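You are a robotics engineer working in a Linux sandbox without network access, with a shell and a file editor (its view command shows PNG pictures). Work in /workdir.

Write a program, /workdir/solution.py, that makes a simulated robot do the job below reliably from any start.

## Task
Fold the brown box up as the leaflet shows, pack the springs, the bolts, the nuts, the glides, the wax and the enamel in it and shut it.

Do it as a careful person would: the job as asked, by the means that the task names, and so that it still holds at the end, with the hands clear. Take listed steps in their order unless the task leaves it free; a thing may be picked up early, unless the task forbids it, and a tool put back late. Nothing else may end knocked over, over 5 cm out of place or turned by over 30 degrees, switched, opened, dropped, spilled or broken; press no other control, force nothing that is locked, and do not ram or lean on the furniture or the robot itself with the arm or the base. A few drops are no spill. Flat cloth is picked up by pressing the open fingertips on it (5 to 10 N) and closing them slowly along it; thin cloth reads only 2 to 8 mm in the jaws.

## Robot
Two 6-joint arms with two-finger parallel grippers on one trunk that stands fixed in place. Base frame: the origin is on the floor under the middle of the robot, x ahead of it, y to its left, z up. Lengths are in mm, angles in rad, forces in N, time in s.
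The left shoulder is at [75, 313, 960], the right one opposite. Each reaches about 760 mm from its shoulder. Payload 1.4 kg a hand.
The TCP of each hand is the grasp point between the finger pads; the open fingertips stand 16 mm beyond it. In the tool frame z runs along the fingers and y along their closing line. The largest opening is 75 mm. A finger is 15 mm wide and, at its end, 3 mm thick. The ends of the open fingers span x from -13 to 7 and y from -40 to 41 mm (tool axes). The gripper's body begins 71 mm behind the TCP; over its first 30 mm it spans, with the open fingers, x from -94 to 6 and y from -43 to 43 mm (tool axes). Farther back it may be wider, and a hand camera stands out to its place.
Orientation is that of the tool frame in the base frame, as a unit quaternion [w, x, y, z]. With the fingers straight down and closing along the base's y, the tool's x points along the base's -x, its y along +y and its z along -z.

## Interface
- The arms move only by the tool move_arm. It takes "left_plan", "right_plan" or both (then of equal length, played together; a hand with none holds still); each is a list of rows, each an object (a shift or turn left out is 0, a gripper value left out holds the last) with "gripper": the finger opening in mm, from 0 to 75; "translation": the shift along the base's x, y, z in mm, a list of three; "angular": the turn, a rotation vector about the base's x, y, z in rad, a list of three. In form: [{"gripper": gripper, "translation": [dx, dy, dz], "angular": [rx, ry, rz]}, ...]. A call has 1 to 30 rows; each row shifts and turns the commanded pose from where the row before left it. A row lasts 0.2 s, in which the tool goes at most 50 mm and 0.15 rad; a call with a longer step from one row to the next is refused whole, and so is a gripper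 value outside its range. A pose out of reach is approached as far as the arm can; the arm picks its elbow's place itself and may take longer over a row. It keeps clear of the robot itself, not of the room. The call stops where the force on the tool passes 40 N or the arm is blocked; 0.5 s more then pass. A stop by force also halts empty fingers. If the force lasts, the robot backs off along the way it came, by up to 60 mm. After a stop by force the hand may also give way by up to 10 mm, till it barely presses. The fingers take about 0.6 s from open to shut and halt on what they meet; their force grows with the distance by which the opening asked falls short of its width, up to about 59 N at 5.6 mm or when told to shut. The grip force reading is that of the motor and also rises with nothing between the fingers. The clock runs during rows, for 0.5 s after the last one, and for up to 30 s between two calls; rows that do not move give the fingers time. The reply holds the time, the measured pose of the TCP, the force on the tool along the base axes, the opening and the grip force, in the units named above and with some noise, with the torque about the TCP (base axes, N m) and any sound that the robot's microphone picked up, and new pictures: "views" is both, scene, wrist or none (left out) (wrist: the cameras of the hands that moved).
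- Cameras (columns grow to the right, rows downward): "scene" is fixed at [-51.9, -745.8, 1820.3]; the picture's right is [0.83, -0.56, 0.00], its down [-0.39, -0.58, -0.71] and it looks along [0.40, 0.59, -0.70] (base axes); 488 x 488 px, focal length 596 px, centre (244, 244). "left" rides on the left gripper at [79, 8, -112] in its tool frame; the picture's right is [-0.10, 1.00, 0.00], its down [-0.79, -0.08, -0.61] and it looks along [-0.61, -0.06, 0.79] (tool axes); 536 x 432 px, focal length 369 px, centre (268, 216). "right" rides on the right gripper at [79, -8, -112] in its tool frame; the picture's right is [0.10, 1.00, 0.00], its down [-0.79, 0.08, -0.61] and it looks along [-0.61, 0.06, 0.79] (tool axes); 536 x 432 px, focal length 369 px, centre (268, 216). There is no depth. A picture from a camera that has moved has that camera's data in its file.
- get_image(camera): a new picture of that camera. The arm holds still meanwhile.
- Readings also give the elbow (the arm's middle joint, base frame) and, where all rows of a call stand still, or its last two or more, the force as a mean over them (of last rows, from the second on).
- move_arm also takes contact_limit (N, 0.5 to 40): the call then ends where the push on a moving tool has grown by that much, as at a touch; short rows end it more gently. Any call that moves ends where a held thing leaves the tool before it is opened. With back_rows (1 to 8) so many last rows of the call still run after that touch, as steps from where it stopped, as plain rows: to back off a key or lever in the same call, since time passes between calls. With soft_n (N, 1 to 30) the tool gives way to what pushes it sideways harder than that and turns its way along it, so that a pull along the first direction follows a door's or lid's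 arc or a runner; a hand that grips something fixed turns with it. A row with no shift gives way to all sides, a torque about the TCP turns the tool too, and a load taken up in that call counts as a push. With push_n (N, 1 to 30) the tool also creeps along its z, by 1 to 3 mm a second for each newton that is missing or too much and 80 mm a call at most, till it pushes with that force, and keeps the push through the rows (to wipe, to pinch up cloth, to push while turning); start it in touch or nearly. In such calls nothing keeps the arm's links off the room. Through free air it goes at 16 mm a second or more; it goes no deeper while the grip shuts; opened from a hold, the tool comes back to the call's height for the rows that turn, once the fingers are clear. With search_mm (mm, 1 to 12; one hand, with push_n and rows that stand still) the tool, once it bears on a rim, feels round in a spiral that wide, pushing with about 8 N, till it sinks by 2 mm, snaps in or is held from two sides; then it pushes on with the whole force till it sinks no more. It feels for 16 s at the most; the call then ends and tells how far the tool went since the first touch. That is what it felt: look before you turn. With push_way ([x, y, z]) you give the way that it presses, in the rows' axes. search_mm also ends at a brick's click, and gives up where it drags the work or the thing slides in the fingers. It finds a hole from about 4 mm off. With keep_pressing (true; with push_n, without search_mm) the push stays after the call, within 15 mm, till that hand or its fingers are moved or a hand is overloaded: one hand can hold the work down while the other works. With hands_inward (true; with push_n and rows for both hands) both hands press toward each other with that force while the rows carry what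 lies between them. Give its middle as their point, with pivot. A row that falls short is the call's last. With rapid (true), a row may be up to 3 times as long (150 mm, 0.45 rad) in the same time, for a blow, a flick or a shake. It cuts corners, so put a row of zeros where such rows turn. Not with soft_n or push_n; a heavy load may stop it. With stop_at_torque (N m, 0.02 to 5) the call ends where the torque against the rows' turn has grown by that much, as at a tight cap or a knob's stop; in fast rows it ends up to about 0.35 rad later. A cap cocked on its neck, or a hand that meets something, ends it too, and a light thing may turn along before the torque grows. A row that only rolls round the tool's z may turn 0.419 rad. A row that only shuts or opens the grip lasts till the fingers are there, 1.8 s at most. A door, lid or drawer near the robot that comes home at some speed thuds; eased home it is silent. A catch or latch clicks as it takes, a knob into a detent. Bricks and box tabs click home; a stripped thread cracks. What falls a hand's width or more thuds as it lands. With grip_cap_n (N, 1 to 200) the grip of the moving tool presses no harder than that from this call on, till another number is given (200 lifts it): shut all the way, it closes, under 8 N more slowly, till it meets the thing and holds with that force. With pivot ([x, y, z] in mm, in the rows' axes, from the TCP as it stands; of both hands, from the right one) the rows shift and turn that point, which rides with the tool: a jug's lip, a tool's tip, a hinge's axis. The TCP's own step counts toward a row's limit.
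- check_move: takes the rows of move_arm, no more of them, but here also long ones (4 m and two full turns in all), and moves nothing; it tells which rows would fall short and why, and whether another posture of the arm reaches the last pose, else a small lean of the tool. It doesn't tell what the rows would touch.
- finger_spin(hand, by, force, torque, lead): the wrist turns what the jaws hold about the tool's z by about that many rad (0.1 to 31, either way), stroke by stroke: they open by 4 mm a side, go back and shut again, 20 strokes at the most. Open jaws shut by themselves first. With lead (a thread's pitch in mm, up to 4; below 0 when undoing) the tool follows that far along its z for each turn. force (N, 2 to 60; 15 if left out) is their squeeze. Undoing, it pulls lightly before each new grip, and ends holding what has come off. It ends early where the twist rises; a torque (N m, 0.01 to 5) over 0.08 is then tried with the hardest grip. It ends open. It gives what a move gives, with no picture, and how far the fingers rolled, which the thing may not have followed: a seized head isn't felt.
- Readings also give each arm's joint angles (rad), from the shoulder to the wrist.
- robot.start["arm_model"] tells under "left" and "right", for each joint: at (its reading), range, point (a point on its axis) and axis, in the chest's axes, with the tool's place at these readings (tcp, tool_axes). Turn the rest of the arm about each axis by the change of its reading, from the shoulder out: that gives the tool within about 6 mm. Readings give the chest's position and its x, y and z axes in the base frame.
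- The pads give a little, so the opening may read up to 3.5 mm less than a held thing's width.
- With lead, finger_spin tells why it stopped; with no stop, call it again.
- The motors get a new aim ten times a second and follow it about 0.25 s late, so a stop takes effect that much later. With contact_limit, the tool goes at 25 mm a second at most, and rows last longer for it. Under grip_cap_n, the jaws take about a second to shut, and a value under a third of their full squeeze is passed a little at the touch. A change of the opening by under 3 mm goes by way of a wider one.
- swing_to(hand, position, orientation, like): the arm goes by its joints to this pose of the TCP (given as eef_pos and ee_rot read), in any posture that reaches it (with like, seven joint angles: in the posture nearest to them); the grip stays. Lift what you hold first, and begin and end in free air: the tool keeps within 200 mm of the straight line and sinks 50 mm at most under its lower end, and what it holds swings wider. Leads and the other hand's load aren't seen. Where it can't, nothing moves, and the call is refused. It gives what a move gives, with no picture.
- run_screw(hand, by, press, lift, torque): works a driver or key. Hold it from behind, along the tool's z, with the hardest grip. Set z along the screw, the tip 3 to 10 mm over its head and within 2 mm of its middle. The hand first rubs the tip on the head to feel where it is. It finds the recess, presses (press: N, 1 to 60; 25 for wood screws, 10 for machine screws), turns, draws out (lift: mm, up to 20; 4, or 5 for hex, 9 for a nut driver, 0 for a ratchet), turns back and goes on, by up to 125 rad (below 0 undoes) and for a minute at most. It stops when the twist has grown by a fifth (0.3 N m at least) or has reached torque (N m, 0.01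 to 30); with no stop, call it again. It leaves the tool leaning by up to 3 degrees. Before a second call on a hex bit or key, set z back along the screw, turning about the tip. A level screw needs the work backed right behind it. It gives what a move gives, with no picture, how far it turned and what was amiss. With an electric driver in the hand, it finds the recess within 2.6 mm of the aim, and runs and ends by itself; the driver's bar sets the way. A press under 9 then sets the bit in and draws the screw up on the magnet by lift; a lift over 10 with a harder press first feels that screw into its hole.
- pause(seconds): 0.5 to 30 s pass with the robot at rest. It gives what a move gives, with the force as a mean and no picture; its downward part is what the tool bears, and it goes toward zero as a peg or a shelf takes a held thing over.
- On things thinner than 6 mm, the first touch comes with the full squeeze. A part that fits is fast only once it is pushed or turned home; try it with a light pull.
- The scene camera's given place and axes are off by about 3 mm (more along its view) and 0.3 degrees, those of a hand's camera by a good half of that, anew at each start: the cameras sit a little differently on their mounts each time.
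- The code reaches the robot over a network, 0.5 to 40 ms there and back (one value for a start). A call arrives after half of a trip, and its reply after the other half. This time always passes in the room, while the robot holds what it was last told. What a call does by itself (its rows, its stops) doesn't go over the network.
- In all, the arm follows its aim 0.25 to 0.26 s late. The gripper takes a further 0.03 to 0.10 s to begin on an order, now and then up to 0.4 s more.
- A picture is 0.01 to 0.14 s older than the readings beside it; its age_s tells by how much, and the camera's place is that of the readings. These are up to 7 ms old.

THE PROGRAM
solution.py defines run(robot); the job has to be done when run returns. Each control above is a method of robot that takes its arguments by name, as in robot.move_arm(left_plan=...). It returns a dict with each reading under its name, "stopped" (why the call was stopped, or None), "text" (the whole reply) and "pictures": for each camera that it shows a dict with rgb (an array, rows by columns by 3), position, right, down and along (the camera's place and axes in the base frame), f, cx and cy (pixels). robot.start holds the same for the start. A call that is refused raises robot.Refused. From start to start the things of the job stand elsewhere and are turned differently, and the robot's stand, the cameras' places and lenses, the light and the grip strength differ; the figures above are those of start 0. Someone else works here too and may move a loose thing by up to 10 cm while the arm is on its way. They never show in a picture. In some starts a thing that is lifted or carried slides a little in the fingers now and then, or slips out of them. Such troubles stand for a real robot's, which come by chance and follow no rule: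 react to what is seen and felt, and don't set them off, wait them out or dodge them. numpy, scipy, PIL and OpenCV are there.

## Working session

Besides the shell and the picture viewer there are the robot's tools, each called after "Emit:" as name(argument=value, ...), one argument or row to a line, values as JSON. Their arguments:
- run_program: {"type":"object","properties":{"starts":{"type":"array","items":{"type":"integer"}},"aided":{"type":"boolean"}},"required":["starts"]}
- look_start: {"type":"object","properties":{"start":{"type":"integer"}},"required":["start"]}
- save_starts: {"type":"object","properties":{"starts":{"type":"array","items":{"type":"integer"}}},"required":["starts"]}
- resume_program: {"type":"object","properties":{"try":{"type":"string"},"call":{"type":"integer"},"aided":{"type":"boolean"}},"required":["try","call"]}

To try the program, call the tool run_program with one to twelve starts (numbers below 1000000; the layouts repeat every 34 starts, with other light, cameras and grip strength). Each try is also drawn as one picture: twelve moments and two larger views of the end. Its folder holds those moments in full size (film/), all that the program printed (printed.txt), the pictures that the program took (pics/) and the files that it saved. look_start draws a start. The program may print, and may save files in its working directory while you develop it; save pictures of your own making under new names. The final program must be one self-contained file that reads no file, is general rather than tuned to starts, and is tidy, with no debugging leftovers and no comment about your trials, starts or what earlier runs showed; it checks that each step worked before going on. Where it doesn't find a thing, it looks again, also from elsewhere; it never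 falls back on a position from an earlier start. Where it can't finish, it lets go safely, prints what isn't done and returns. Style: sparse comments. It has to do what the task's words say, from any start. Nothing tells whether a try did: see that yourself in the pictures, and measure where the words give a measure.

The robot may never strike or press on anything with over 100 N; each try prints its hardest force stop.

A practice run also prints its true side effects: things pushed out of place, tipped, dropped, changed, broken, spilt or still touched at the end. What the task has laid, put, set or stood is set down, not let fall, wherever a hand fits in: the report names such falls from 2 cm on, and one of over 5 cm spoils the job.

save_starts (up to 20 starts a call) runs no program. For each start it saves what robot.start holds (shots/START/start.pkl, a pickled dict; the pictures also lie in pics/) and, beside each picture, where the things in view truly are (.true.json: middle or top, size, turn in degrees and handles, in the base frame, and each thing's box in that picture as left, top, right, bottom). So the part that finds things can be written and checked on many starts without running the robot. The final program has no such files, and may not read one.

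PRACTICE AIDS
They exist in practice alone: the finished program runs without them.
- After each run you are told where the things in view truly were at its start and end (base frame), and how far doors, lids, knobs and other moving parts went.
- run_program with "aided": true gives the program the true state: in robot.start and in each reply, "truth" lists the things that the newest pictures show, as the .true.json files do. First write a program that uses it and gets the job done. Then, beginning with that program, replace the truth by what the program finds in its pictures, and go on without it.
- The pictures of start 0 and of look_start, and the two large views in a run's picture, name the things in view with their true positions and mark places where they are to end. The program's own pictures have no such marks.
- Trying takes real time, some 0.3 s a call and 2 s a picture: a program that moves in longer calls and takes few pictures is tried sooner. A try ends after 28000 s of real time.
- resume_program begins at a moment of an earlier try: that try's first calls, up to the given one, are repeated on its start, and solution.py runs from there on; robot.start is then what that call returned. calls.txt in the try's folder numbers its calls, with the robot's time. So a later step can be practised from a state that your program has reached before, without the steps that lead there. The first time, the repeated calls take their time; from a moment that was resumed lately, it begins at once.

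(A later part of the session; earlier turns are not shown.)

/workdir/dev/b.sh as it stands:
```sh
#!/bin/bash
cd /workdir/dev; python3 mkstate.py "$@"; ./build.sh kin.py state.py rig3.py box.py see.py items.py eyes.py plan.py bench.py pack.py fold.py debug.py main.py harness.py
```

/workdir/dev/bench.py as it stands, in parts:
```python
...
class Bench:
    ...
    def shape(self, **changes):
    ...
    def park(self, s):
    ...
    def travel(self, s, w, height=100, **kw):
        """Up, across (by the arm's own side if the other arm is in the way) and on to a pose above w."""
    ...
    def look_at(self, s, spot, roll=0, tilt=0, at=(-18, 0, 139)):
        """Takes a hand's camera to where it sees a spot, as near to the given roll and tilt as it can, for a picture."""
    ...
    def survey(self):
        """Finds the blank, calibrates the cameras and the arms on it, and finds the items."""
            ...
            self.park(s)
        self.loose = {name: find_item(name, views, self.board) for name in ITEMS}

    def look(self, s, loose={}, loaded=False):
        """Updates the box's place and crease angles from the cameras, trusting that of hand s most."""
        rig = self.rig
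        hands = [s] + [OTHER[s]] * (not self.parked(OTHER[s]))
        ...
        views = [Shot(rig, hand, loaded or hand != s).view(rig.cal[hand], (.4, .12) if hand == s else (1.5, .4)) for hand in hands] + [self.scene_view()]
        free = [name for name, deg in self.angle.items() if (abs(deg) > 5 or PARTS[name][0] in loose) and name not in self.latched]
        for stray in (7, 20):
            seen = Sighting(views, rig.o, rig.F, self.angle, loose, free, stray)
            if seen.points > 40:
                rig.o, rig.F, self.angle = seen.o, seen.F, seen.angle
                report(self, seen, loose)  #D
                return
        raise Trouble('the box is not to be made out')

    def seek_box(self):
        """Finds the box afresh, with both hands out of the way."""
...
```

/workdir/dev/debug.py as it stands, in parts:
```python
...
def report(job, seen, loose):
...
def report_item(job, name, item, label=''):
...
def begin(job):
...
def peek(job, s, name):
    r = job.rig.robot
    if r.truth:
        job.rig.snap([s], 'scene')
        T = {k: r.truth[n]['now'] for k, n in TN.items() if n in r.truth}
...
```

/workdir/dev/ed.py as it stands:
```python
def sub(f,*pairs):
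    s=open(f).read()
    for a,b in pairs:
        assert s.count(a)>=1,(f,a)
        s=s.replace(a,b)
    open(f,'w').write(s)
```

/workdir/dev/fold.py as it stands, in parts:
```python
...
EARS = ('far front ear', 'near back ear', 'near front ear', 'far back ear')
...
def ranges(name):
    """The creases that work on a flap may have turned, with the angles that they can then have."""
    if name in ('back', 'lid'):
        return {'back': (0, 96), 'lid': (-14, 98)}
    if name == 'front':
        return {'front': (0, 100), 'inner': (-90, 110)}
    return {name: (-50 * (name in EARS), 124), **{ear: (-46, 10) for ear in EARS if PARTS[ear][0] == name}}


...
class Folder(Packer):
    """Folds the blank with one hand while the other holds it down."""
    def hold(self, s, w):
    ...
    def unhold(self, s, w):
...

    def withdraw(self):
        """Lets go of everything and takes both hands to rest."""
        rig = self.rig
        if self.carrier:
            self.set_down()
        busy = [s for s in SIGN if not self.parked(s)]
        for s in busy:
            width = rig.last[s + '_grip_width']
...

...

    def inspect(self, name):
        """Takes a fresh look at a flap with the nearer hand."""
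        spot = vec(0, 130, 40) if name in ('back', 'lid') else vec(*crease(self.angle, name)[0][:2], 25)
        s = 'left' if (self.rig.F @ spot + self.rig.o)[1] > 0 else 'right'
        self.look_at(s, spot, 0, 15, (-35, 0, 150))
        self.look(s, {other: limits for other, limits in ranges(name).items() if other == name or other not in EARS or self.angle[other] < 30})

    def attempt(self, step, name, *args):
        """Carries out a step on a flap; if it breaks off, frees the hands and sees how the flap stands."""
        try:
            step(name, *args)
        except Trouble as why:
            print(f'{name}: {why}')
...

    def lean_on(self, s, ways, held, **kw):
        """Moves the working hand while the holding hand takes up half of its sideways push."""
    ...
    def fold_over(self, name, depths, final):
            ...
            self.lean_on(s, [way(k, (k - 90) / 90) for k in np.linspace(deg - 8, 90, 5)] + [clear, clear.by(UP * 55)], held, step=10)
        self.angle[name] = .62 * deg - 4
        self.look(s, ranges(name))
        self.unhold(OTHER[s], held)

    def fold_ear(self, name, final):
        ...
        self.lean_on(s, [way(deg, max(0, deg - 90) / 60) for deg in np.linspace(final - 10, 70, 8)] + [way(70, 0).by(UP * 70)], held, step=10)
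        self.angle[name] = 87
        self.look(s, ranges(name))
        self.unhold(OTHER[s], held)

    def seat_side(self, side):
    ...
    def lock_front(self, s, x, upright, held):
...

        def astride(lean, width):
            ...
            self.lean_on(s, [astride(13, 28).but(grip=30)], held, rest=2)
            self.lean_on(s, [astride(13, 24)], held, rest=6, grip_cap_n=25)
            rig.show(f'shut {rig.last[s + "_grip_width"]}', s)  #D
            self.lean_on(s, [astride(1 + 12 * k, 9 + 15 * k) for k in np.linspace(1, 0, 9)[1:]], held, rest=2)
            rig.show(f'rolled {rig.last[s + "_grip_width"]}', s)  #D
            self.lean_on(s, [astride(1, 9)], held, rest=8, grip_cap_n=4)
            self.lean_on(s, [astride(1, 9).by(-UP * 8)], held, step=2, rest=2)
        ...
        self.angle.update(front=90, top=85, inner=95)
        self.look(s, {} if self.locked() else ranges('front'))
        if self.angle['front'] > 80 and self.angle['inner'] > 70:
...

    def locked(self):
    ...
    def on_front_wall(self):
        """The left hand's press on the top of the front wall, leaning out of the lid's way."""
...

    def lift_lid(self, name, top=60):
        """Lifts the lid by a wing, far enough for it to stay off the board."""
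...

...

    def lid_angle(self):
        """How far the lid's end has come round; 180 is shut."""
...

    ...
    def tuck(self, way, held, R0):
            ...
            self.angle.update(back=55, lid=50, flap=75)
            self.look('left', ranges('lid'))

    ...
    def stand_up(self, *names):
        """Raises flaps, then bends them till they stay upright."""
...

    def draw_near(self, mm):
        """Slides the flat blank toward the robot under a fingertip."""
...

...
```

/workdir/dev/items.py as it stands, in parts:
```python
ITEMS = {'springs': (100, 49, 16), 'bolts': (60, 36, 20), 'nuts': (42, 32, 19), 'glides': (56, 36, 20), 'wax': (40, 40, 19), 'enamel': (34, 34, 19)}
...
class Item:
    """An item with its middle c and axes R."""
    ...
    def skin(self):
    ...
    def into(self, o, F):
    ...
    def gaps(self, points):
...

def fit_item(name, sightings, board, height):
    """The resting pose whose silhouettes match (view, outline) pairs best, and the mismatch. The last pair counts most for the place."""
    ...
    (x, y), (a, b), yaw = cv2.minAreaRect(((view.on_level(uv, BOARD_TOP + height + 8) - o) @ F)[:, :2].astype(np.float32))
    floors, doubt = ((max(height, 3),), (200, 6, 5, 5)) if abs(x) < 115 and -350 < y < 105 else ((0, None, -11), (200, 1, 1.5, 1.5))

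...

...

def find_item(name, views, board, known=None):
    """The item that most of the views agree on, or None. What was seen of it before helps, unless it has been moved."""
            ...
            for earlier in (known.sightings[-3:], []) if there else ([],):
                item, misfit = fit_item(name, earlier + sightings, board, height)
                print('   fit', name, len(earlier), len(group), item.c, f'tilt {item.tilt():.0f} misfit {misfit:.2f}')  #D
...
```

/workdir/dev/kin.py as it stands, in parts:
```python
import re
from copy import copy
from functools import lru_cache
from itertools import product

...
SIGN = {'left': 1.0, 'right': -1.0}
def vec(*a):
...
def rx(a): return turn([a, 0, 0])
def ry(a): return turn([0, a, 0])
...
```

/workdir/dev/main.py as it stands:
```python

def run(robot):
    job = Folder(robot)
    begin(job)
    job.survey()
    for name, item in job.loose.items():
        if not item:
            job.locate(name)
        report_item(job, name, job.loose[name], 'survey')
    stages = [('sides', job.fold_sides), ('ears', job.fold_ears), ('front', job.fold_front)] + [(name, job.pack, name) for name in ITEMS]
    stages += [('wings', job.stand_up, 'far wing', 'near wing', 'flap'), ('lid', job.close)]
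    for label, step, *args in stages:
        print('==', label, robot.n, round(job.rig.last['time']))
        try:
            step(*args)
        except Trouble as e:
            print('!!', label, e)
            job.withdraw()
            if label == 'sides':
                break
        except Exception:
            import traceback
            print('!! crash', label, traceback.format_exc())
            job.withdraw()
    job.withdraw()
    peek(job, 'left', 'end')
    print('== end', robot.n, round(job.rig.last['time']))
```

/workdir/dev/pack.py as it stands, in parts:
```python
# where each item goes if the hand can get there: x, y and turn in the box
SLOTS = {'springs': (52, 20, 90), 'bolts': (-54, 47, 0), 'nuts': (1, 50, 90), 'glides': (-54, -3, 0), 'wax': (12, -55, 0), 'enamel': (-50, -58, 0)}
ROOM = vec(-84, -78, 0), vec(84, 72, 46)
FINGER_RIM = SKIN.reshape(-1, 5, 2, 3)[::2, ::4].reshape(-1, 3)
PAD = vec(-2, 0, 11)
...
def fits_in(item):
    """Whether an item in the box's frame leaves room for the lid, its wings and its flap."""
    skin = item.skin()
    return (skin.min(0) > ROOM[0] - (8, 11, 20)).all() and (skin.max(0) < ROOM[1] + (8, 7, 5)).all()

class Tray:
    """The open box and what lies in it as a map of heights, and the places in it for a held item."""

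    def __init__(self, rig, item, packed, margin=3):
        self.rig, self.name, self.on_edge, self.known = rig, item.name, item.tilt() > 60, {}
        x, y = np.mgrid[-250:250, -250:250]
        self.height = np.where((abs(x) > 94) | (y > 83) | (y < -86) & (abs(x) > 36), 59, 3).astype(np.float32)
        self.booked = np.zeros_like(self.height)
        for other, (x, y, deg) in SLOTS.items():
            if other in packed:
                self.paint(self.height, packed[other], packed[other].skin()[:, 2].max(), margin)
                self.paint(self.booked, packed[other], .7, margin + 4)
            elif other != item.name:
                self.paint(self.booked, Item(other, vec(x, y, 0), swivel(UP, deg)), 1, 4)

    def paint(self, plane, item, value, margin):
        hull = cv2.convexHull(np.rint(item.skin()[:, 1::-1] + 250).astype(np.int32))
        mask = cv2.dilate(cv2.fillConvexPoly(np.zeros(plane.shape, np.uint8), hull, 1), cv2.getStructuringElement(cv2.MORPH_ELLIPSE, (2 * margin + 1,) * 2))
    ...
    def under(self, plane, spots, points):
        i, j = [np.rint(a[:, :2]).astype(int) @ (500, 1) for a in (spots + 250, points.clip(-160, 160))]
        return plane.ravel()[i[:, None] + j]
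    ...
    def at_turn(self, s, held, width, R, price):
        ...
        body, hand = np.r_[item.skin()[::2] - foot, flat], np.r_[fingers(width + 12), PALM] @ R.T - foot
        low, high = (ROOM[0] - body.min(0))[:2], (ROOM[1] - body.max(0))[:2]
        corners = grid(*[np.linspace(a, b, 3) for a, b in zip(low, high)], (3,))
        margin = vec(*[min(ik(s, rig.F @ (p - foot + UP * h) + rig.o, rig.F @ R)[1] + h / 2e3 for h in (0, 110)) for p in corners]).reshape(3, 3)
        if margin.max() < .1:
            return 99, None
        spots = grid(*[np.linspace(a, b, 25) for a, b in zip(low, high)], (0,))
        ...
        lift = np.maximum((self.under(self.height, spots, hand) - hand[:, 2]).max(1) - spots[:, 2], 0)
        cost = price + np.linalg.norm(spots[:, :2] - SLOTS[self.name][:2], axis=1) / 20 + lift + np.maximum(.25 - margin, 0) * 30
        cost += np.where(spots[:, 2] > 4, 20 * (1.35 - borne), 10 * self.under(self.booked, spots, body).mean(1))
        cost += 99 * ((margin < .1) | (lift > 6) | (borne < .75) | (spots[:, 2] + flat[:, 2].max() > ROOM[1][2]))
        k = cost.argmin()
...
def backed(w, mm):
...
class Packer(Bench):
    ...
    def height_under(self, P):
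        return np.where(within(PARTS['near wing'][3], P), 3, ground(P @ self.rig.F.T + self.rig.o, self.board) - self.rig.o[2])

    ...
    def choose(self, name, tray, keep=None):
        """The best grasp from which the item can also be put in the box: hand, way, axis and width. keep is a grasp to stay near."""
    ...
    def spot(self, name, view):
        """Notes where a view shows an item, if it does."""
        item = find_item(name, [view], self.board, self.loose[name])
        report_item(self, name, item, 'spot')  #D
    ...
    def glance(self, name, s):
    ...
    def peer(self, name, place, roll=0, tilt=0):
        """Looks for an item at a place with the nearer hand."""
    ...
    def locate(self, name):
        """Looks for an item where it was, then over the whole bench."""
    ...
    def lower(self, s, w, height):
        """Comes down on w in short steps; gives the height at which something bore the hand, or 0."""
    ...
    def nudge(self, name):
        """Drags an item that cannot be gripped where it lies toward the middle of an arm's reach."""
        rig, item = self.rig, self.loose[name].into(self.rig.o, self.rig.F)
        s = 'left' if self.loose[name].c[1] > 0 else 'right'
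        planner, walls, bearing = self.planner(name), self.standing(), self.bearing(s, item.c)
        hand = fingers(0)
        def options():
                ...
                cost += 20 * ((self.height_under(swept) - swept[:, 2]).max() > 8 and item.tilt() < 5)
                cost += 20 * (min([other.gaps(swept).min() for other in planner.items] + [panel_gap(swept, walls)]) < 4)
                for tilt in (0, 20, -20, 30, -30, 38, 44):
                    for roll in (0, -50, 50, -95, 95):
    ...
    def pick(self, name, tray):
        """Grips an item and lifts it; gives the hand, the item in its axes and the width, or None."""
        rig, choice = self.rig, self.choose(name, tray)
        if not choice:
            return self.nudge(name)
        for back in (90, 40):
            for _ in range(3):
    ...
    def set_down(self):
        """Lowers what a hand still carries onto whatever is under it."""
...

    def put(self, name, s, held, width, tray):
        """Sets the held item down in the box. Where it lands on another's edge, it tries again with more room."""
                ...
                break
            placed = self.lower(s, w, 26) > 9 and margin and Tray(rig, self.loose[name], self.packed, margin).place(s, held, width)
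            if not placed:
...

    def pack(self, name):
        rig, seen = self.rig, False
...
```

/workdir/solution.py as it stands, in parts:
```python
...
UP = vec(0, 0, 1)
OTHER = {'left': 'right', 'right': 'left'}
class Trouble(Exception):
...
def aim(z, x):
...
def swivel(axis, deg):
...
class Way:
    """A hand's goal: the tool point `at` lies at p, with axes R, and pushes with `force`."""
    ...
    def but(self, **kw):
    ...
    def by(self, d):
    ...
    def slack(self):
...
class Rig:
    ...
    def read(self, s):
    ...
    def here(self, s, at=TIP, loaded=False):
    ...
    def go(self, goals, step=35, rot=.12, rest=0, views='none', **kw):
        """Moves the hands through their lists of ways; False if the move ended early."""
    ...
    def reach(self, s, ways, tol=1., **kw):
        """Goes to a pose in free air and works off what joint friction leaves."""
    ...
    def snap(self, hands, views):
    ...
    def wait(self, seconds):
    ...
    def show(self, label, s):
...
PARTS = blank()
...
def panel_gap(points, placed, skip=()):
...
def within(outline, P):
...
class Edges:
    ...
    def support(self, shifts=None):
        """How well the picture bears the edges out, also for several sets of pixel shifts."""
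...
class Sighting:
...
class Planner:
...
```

```bash
cd /workdir/dev; python3 - <<'E'
from ed import sub
import re
sub('kin.py',("import re\nfrom copy import copy\n","import re\nfrom contextlib import suppress\nfrom copy import copy\n"))
sub('bench.py',
("""    def look(self, s, loose={}, loaded=False):
        \"\"\"Updates the box's place and crease angles from the cameras, trusting that of hand s most.\"\"\"
""","""    def look(self, s, *guesses, loaded=False):
        \"\"\"Updates the box's place and crease angles from the cameras, trusting that of hand s most.

        Each guess names creases that may have turned far, with their ranges; the one that fits best is taken.\"\"\"
"""),
("""        free = [name for name, deg in self.angle.items() if (abs(deg) > 5 or PARTS[name][0] in loose) and name not in self.latched]
        for stray in (7, 20):
            seen = Sighting(views, rig.o, rig.F, self.angle, loose, free, stray)
            if seen.points > 40:
                rig.o, rig.F, self.angle = seen.o, seen.F, seen.angle
                report(self, seen, loose)  #D
                return
        raise Trouble('the box is not to be made out')
""","""
        def best(stray):
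            found = []
            for loose in guesses or [{}]:
                free = [name for name, deg in self.angle.items() if (abs(deg) > 5 or PARTS[name][0] in loose) and name not in self.latched]
                found.append(Sighting(views, rig.o, rig.F, self.angle, loose, free, stray))
            return max(found, key=lambda seen: seen.points * (1.5 - .5 / max(seen.share, .1)))
        seen = best(7)
        if seen.share < .72:
            wide = best(26)
            seen = wide if wide.points > seen.points * 1.12 else seen
        if seen.points < 40 or seen.share < .36:
            print('  lost', seen.points, seen.share)  #D
            raise Trouble('the box is not to be made out')
        rig.o, rig.F, self.angle = seen.o, seen.F, seen.angle
        report(self, seen, seen.support)  #D
        return seen
"""),
("""        self.loose = {name: find_item(name, views, self.board) for name in ITEMS}
""","""        self.loose = {name: find_item(name, views, self.board, rig.o) for name in ITEMS}
"""))
sub('items.py',
("def fit_item(name, sightings, board, height):","def fit_item(name, sightings, board, box, height):"),
("""    floors, doubt = ((max(height, 3),), (200, 6, 5, 5)) if abs(x) < 115 and -350 < y < 105 else""",
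 """    on_card = (abs((x, y) - ((box - o) @ F)[:2] - (0, -122)) < (112, 226)).all()
    floors, doubt = ((max(height, 3),), (200, 6, 5, 5)) if on_card else"""),
("def find_item(name, views, board, known=None):","def find_item(name, views, board, box, known=None):"),
("fit_item(name, earlier + sightings, board, height)","fit_item(name, earlier + sightings, board, box, height)"))
sub('pack.py',
("""'bolts': (-54, 47, 0), 'nuts': (1, 50, 90), 'glides': (-54, -3, 0)""","""'bolts': (-52, 47, 0), 'nuts': (3, 50, 90), 'glides': (-52, -3, 0)"""),
("""ROOM = vec(-84, -78, 0), vec(84, 72, 46)
""","""ROOM = vec(-82, -78, 3), vec(82, 72, 46)
# where each hand can put an item down that is in the blank's way
LAY_BY = {'left': (vec(-60, 245, 0), vec(150, 330, 28)), 'right': (vec(-85, -320, 3), vec(85, -185, 31))}
"""),
("""(skin.min(0) > ROOM[0] - (8, 11, 20)).all() and (skin.max(0) < ROOM[1] + (8, 7, 5)).all()""","""(skin.min(0) > ROOM[0] - (9, 11, 20)).all() and (skin.max(0) < ROOM[1] + (9, 8, 5)).all()"""),
("""    \"\"\"The open box and what lies in it as a map of heights, and the places in it for a held item.\"\"\"

    def __init__(self, rig, item, packed, margin=3):
        self.rig, self.name, self.on_edge, self.known = rig, item.name, item.tilt() > 60, {}
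        x, y = np.mgrid[-250:250, -250:250]
        self.height = np.where((abs(x) > 94) | (y > 83) | (y < -86) & (abs(x) > 36), 59, 3).astype(np.float32)
        self.booked = np.zeros_like(self.height)
        for other, (x, y, deg) in SLOTS.items():
            if other in packed:
                self.paint(self.height, packed[other], packed[other].skin()[:, 2].max(), margin)
                self.paint(self.booked, packed[other], .7, margin + 4)
            elif other != item.name:
                self.paint(self.booked, Item(other, vec(x, y, 0), swivel(UP, deg)), 1, 4)
""","""    \"\"\"The open box or a lay-by and what lies there as a map of heights, and the places in it for a held item.\"\"\"

    def __init__(self, rig, item, others, room=ROOM, margin=3):
        self.rig, self.on_edge, self.others, self.room, self.known = rig, item.tilt() > 60, others, room, {}
        self.slot = SLOTS[item.name][:2] if room is ROOM else np.mean(room, 0)[:2]
        x, y = np.mgrid[-500:500, -500:500]
        self.height = np.where(((abs(x) > 94) | (y > 83) | (y < -86) & (abs(x) > 36)) & (room is ROOM), 59, room[0][2]).astype(np.float32)
        self.booked = np.zeros_like(self.height)
        for other, (x, y, deg) in SLOTS.items():
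            if other in others:
                self.paint(self.height, others[other], others[other].skin()[:, 2].max(), margin)
                self.paint(self.booked, others[other], .7, margin + 4)
            elif other != item.name:
                self.paint(self.booked, Item(other, vec(x, y, 0), swivel(UP, deg)), 1, 4)
"""),
("[:, 1::-1] + 250)","[:, 1::-1] + 500)"),
("@ (500, 1) for a in (spots + 250, points.clip(-160, 160))]","@ (1000, 1) for a in (spots + 500, points.clip(-160, 160))]"),
("(ROOM[0] - body.min(0))[:2], (ROOM[1] - body.max(0))[:2]","(self.room[0] - body.min(0))[:2], (self.room[1] - body.max(0))[:2]"),
("        if margin.max() < .1:\n","        if margin.max() < .1 or (low > high).any():\n"),
("spots[:, :2] - SLOTS[self.name][:2]","spots[:, :2] - self.slot"),
("flat[:, 2].max() > ROOM[1][2])","flat[:, 2].max() > self.room[1][2])"),
("find_item(name, [view], self.board, self.loose[name])","find_item(name, [view], self.board, self.rig.o, self.loose[name])"),
("Tray(rig, self.loose[name], self.packed, margin).place","Tray(rig, self.loose[name], tray.others, tray.room, margin).place"),
("""        return np.where(within(PARTS['near wing'][3], P), 3,""","""        return np.where(within(PARTS['near wing'][3], P) | within(PARTS['lid'][3], P), 3,"""),
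("""                cost += 20 * (min([other.gaps(swept).min() for other in planner.items] + [panel_gap(swept, walls)]) < 4)
""","""                cost += 20 * (min([other.gaps(swept).min() for other in planner.items], default=9) < 4) + 35 * (panel_gap(swept[len(swept) // 6:], walls) < 6)
"""),
)
s=open('pack.py').read()
s=s[:s.index("    def pack(self, name):")]+'''    def carry(self, name, room, done):
        """Takes an item to the box or a lay-by, as often as it takes till it is seen to lie as it should."""
        rig, seen = self.rig, False
        for _ in range(8):
            if not seen:
                self.locate(name)
            item = self.loose[name].into(rig.o, rig.F)
            others = self.packed if room is ROOM else {other.name: other for other in self.planner(name).items}
            tray = Tray(rig, item, others, room)
            if done(item, tray):
                return item
            got, seen = self.pick(name, tray), False
            if got:
                self.put(name, *got, tray)
                felt = self.loose[name]
                seen = self.glance(name, got[0]) or self.peer(name, felt.into(rig.o, rig.F).c, 30)
                if seen and np.linalg.norm(seen.c - felt.c) < 15 and felt.tilt() < 60:
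                    self.loose[name] = Item(name, felt.c + (seen.c - felt.c) * (.4, .4, 0), felt.R, seen.sightings)
        raise Trouble(f'the {name} cannot be put in place')

    def pack(self, name):
        def done(item, tray):
            wedged = (abs(item.c[:2]) < 92).all() and item.skin()[:, 2].max() < 58
            return fits_in(item) or wedged and not self.choose(name, tray)
        self.packed[name] = self.carry(name, ROOM, done)
        del self.loose[name]

    def pack_all(self):
        for name in list(ITEMS) * 2:
            print('==', name, self.rig.robot.n)  #D
            try:
                if name in self.loose:
                    self.pack(name)
            except Trouble as why:
                print(f'{name}: {why}')
                self.withdraw()
                self.seek_box()
        if self.loose:
            raise Trouble('not packed: ' + ', '.join(self.loose))
'''
f=open('fold.py').read()
a,b=f.index("    def withdraw(self):"),f.index("    def inspect(self, name):")
wd=f[a:b];f=f[:a]+f[b:]
s=s.replace("    def put(self, name, s, held, width, tray):",wd+"    def put(self, name, s, held, width, tray):")
s=s.replace("        if self.carrier:\n            self.set_down()\n        else:\n            self.let_go","        if self.carrier:\n            self.set_down()\n        else:\n            self.let_go")
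s=s.replace("""        if not choice:
            return self.nudge(name)
""","""        if not choice:
            return self.nudge(name)
""")
s=s.replace("""        s = 'left' if self.loose[name].c[1] > 0 else 'right'
        planner, walls, bearing""","""        if (abs(item.c[:2]) < 95).all():
            raise Trouble(f'the {name} cannot be gripped in the box')
        s = 'left' if self.loose[name].c[1] > 0 else 'right'
        planner, walls, bearing""")
open('pack.py','w').write(s);open('fold.py','w').write(f)

sub('fold.py',
("""    \"\"\"The creases that work on a flap may have turned, with the angles that they can then have.\"\"\"
    if name in ('back', 'lid'):
        return {'back': (0, 96), 'lid': (-14, 98)}
    if name == 'front':
        return {'front': (0, 100), 'inner': (-90, 110)}
    return {name: (-50 * (name in EARS), 124), **{ear: (-46, 10) for ear in EARS if PARTS[ear][0] == name}}
""","""    \"\"\"Guesses at how work on a flap may have left it: creases with the angles that they can have.\"\"\"
    if name in ('back', 'lid'):
        return [{'lid': (deg, deg), 'back': (deg // 2, 96)} for deg in (0, 18, 36, 54)] + [{'back': (89, 89), 'lid': (40, 98)}]
    if name == 'front':
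        return [{'top': (top, top), 'inner': (inner, inner), 'front': (top // 2, 96)} for top, inner in ((0, 0), (20, 10), (50, 15), (50, 40), (70, 60), (85, 95))]
    return [{name: (-50 * (name in EARS), 124), **{ear: (-46, 10) for ear in EARS if PARTS[ear][0] == name}}]
"""),
("""        s = 'left' if (self.rig.F @ spot + self.rig.o)[1] > 0 else 'right'
        self.look_at(s, spot, 0, 15, (-35, 0, 150))
        self.look(s, {other: limits for other, limits in ranges(name).items() if other == name or other not in EARS or self.angle[other] < 30})
""","""        s = 'left' if (self.rig.F @ spot + self.rig.o)[1] > 0 else 'right'
        guesses = [{other: limits for other, limits in guess.items() if other == name or other not in EARS or self.angle[other] < 30} for guess in ranges(name)]
        with suppress(Trouble):
            self.look_at(s, spot, 0, 15, (-35, 0, 150))
            return self.look(s, *guesses)
        self.seek_box()
        self.look_at(s, spot, 30, 15, (-35, 0, 150))
        return self.look(s, *guesses)
"""),
("""        self.angle[name] = .62 * deg - 4
        self.look(s, ranges(name))
        self.unhold(OTHER[s], held)
""","""        self.angle[name] = .62 * deg - 4
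        self.confirm(s, name, held)
"""),
("""        self.angle[name] = 87
        self.look(s, ranges(name))
        self.unhold(OTHER[s], held)
""","""        self.angle[name] = 87
        self.confirm(s, name, held)
"""),
("""    def attempt(self, step, name, *args):""","""    def confirm(self, s, name, held):
        \"\"\"Sees how a flap stands after it was bent, from a better place too if the picture leaves doubt.\"\"\"
        seen = self.look(s, *ranges(name))
        self.unhold(OTHER[s], held)
        if seen.support[name] < 2.2:
            self.inspect(name)

    def attempt(self, step, name, *args):"""),
("""            self.lean_on(s, [astride(13, 24)], held, rest=6, grip_cap_n=25)
            rig.show(f'shut {rig.last[s + "_grip_width"]}', s)  #D
""","""            self.lean_on(s, [astride(13, 24)], held, rest=6, grip_cap_n=25)
            rig.show(f'shut {rig.last[s + "_grip_width"]}', s)  #D
            if rig.last[s + '_grip_width'] < 1:
                raise Trouble('the wall is not between the jaws')
"""),
("self.look(s, {} if self.locked() else ranges('front'))","self.look(s, *([] if self.locked() else ranges('front')))"),
("self.look('left', ranges('lid'))","self.look('left', *ranges('lid')[:-1])"),
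)
f=open('fold.py').read()
a,b=f.index("    def lift_lid(self"),f.index("    def lid_angle(self):")
f=f[:a]+'''    def lift_lid(self, name, top=70):
        """Lifts the lid by a wing, far enough for it to stay off the board, while a finger on the contents keeps the box down."""
        rig, s = self.rig, 'right'

        def options():
            for facing, lean, tilt in product((1, -1), (0, -8, 8), (0, 10, 20)):
                def way(deg, grip=0, R0=ry(np.radians(lean + self.angle['near wing'] - 90)) @ aim(-UP, (0, facing, 0)), tilt=tilt):
                    Q, t = self.shape(back=deg, lid=0)['near wing']
                    return Way(Q @ (-128, -262, 1.5) + t, rx(-np.radians(tilt * deg / top)) @ R0, grip, at=(0, 0, 8))
                yield abs(lean) / 3, s, [(way(deg), self.shape(back=deg, lid=0)) for deg in (0, top / 2, top)], way
        plans = []
        for item in self.packed.values():
            with suppress(Trouble):
                spot = (*item.c[:2], item.skin()[:, 2].max())
                room, _, way, held = self.planner(item.name).pair(options(), lambda _: [(0, spot)], [self.shape(back=top, lid=0)], 14, skip=['near wing'], clear_of_tip=20)
                plans.append((room - max(spot[1], -20) / 6 - item.tilt() / 3 - (spot[2] > 30) * 4, way, held))
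        if not plans:
            raise Trouble('no room for the hands')
        score, way, held = max(plans, key=lambda plan: plan[0])
        print('  plan lift', f'room {score:.1f} z', way(top).R[:, 2] * 57, 'hold', held.p, held.R[:, 2] * 57, held.R[:, 0])  #D
        self.park(s)
        self.travel('left', held, grip_cap_n=10)
        self.look('left')
        rig.reach('left', held.slack().by(UP * 18), tol=2, step=25)
        held = held.by(UP * self.lower('left', held.slack(), 18))
        rig.go({'left': held}, rest=2)
        rig.show('held', 'left')  #D
        self.travel(s, way(self.angle['back'], 30), grip_cap_n=8)
        self.look(s)
        w = way(self.angle['back'], 30)
        rig.reach(s, backed(w, 35), step=20, tol=2)
        rig.reach(s, w, step=10, tol=2)
        rig.go({s: w.but(grip=0)}, rest=7)
        rig.show(f'grip {rig.last[s + "_grip_width"]}', s)  #D
        if rig.last[s + '_grip_width'] > 1:
            self.lean_on(s, [way(deg) for deg in np.linspace(self.angle['back'], top, 13)[1:]], held, step=12, rot=.06, rest=2)
            rig.wait(8)
            rig.show(f'up {rig.last[s + "_grip_width"]}', s), rig.show('up', 'left')  #D
            self.lean_on(s, [way(deg) for deg in np.linspace(top, top * .6, 5)[1:]], held, step=15, rot=.08, rest=1)
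            w, self.angle['back'] = way(top * .6, 40), .62 * top - 8
        rig.go({s: w}, rest=3)
        rig.go({s: w.by(UP * 70)}, step=20)
        self.unhold('left', held)
        self.travel('left', self.on_front_wall()[0], rest=2)
        self.look('left', {'back': (0, 56)})

'''+f[b:]
a=f.index("    def draw_near(self, mm):")
f=f[:a]+'''    def in_the_way(self, item, shift):
        """Whether the box, slid by shift, would push an item."""
        foot = item.skin() * (1, 1, 0) + UP * 1.5
        on_lid = within(PARTS['lid'][3], item.c[None])[0]
        return not on_lid and min(panel_gap(foot - shift * k, self.shape()) for k in (.25, .5, .75, 1)) < 4

    def slide_box(self, shift):
        rig, planner = self.rig, self.planner()
        spots = vec(-60, -85, 3), vec(-20, -60, 3), vec(0, -20, 3)
        offers = [(min(room, planner.room(s, w.by(shift), {})[0]) - lean, s, w) for s in SIGN for room, lean, w, _ in planner.holds(s, spots, [self.shape()], 8)]
        _, s, w = max(offers, key=lambda offer: offer[0])
        self.hold(s, w)
        start, pull = rig.here(s, w.at, True).p, vec(0, 0, 0)
        for k in np.linspace(0, 1, int(np.linalg.norm(shift) / 9) + 3)[1:]:
            rig.go({s: w.by(shift * k).but(force=w.force + pull)}, step=3, rest=2)
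            pull += (start + shift * k - rig.here(s, w.at, True).p) * (.2, .2, 0)
            pull *= min(1, 8 / max(np.linalg.norm(pull), .1))
            rig.show(f'drag {pull}', s)  #D
        now = vec(*rig.here(s, w.at, True).p[:2], 3)
        self.unhold(s, w.but(p=now))
        rig.o = rig.o + rig.F @ ((now - start) * (1, 1, 0))

    def draw_near(self, slack):
        """Slides the box on the board to where the arms reach all of it, if it lies farther off than the slack. What is in its way is set aside first."""
        rig, (x, y, z) = self.rig, self.board[0]
        for _ in range(2):
            shift = (vec(np.clip(432, x - 60, x), y, z) - rig.o) @ rig.F
            if np.linalg.norm(shift) < slack:
                return
            print('  plan slide', shift)  #D
            for name, item in self.loose.items():
                if item and self.in_the_way(item.into(rig.o, rig.F), shift):
                    self.carry(name, LAY_BY['left' if item.c[1] > 0 else 'right'], lambda item, _: not self.in_the_way(item, shift))
            self.slide_box(shift)
            self.seek_box()
            for name, item in self.loose.items():
                if item and panel_gap(item.into(rig.o, rig.F).skin(), self.shape()) < 6:
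                    self.locate(name)

    def fold_sides(self):
        """The side with the least room for the hands goes first."""
        self.draw_near(34)
        self.stand_up(*(('near', 'far') if self.rig.o[0] < 425 else ('far', 'near')))

    def fold_ears(self):
        for more in (0, 3, 6, 6):
            for name in EARS:
                if self.angle[name] < 77:
                    self.draw_near(38)
                    self.attempt(self.fold_ear, name, 142 + more)
            for side in ('far', 'near'):
                if self.angle[side] < 70:
                    self.stand_up(side)
        for name in EARS:
            if self.angle[name] < 60:
                raise Trouble(f'the {name} does not stay in')
        for side in ('far', 'near') * 2:
            if self.angle[side] < 85:
                self.attempt(self.seat_side, side)

    def fold_front(self):
        for _ in range(6):
            if self.angle['front'] <= 7:
                self.attempt(self.raise_edge, 'front', (140, 115), 36, 6)
            if self.angle['front'] > 7:
                self.attempt(self.roll_front, 'front')
            if self.locked():
                self.angle.update({'front': 90, 'top': 88, 'inner': 92, 'near': 89, 'far': 89, 'near front ear': 90, 'far front ear': 90})
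                self.latched = {'front', 'top', 'inner', 'near', 'far', 'near front ear', 'far front ear'}
                return
        raise Trouble('the front wall does not lock')

    def fill(self):
        self.draw_near(20)
        self.pack_all()

    def fold_lid_flaps(self):
        self.stand_up('far wing', 'near wing', 'flap')

    def close(self):
        for _ in range(5):
            if self.lid_angle() < 0:
                self.attempt(self.lift_lid, 'back')
            if self.lid_angle() >= 0:
                self.attempt(self.shut_lid, 'lid')
            if self.lid_angle() > 176:
                return
        raise Trouble('the lid does not stay shut')
'''
open('fold.py','w').write(f)
open('main_dev.py','w').write('''

def run(robot):
    job = Folder(robot)
    begin(job)
    job.survey()
    for name, item in job.loose.items():
        if not item:
            with suppress(Trouble):
                job.locate(name)
        report_item(job, name, job.loose[name], 'survey')
    stages = [('sides', job.fold_sides), ('ears', job.fold_ears), ('front', job.fold_front), ('fill', job.fill), ('wings', job.fold_lid_flaps), ('lid', job.close)]
    for label, step in stages:
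        print('==', label, robot.n, round(job.rig.last['time']))
        try:
            step()
        except Exception as e:
            import traceback
            print('!!', label, e if isinstance(e, Trouble) else traceback.format_exc())
            with suppress(Trouble):
                job.withdraw()
            if label in ('sides', 'front'):
                break
    job.withdraw()
    peek(job, 'left', 'end')
    print('== end', robot.n, round(job.rig.last['time']))
''')
sub('b.sh',('main.py','main_dev.py'))
sub('debug.py',("""    if r.truth:
        job.rig.snap([s], 'scene')""","""    if r.truth and name in ('end', 'near', 'far', 'near wing', 'far wing'):
        job.rig.snap([s], 'scene')"""))
E
./b.sh; python3 -c "import ast;ast.parse(open('/workdir/solution.py').read())"; grep -n "self.look(\|ranges(" fold.py pack.py bench.py | cut -c1-150; cat d5.py; cat /tmp/replay.txt | tail -4
```

```text
fold.py:14:def ranges(name):
fold.py:45:        guesses = [{other: limits for other, limits in guess.items() if other == name or other not in EARS or self.angle[other] < 30} for g
fold.py:48:            return self.look(s, *guesses)
fold.py:51:        return self.look(s, *guesses)
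fold.py:55:        seen = self.look(s, *ranges(name))
fold.py:141:        self.look(s)
fold.py:157:                    self.look(s)
fold.py:164:                self.look(s, {name: (9, 21)})
fold.py:188:        self.look(s)
fold.py:238:        self.look(s)
fold.py:269:        self.look(s)
fold.py:277:        self.look(s, {side: (60, 100)})
fold.py:320:        self.look(s)
fold.py:352:        self.look(s, *([] if self.locked() else ranges('front')))
fold.py:407:        self.look('left')
fold.py:413:        self.look(s)
fold.py:429:        self.look('left', {'back': (0, 56)})
fold.py:479:            self.look('left', {'lid': (deg - 102, deg - 78), 'flap': (50, 116)}, loaded=True)
fold.py:505:        self.look('left', {'lid': (50, 98)})
fold.py:508:            self.look('left', *ranges('lid')[:-1])
pack.py:347:            self.look(s)
bench.py:163:        self.look('left')
exec(open('mock.py').read());exec(open('truthitems.py').read())
import io,contextlib
def one(k):
    global find_item
    S,T,O,F=shot(k);r=Mock(S);job=Packer(r);job.board=job.rig.o,job.rig.F=O,F;job.angle=dict(FOLDED);job.rig.wall=O[1]+525
    W={n:true_item(T[n],O,F) if n in T else Item(n,vec(O[0],O[1]-450,761),np.eye(3)) for n in ITEMS};job.loose=dict(W);job.rig.cal={s:np.zeros(18) for s in SIGN}
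    rep=r.reply;H={}
    def reply():
        o=rep();o['pictures']=S['pictures'];job.rig.last=o
        for s in SIGN:
            w=job.rig.here(s);p,R=F@w.tcp()+O,F@w.R
            if s in H:
                n,h=H[s];W[n]=h.out_of(p,R)
                if r.grip[s]>0: W[n]=W[n].toppled();del H[s]
            if r.grip[s]==0 and s not in H:
                for n,it in W.items():
                    h=it.into(p,R)
                    if np.linalg.norm(h.c-PAD)<16 and abs(h.c[1])<8: H[s]=n,h
            if s in H: o[s+'_grip_width']=np.ptp(H[s][1].skin()[:,1]) if abs(H[s][1].R[1]).max()>.999 or is_round(H[s][0]) else 2*H[s][1].half[abs(H[s][1].R[1]).argmax()]
        return o
    r.reply=reply
    find_item=lambda name,*a:W[name]
    Packer.look=lambda *a:None
    Shot.view=lambda *a,**k:None
    nudge=Packer.nudge
    def nd(name): nudge(job,name);W[name]=job.loose[name]
    job.nudge=nd
    t=time.time()
    with contextlib.redirect_stdout(io.StringIO()) as f:
        for s in SIGN: job.park(s)
        for n in ITEMS:
            try: job.pack(n)
            except Trouble as e: print('!!',e)
    worst={}
    for n,s,p,R,g in r.trail:
        q=ik(s,p,R)[0];p,R=true_pose(s,q,np.zeros(18));hand=(hand_cloud(max(g,30))@R.T+p-O);b=arm_balls(s,q,g)
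        for key,v in dict(wall=O[1]+525-leftmost(b),leaf=(200+.3*hand[:,2]-hand[:,0])[abs(hand[:,1])<260].min(initial=99),box=panel_gap(hand@F,job.standing()),stand=(np.hypot(np.maximum(b[:,0]-162,0),np.maximum(b[:,2]-893,0))-b[:,3])[b[:,2]>815].min()).items():
            worst[key]=min(worst.get(key,(99,)),(round(v),n))
    L=f.getvalue().splitlines();open(f'/tmp/d5_{k}.txt','w').write(f.getvalue())
    return f'{k} calls {r.n} t {r.t:.0f} cpu {time.time()-t:.0f} {worst}\n'+''.join(l[:170]+'\n' for l in L if any(a in l for a in ('!!','nudge','REACH','MOCK')))[:900]
from multiprocessing import Pool
print(''.join(Pool(2).map(one,list(map(int,sys.argv[1:])),1)))
2 63 894 895 ok
14 58 770 771 ok
19 67 1227 1228 ok
17 61 806 807 ok
```

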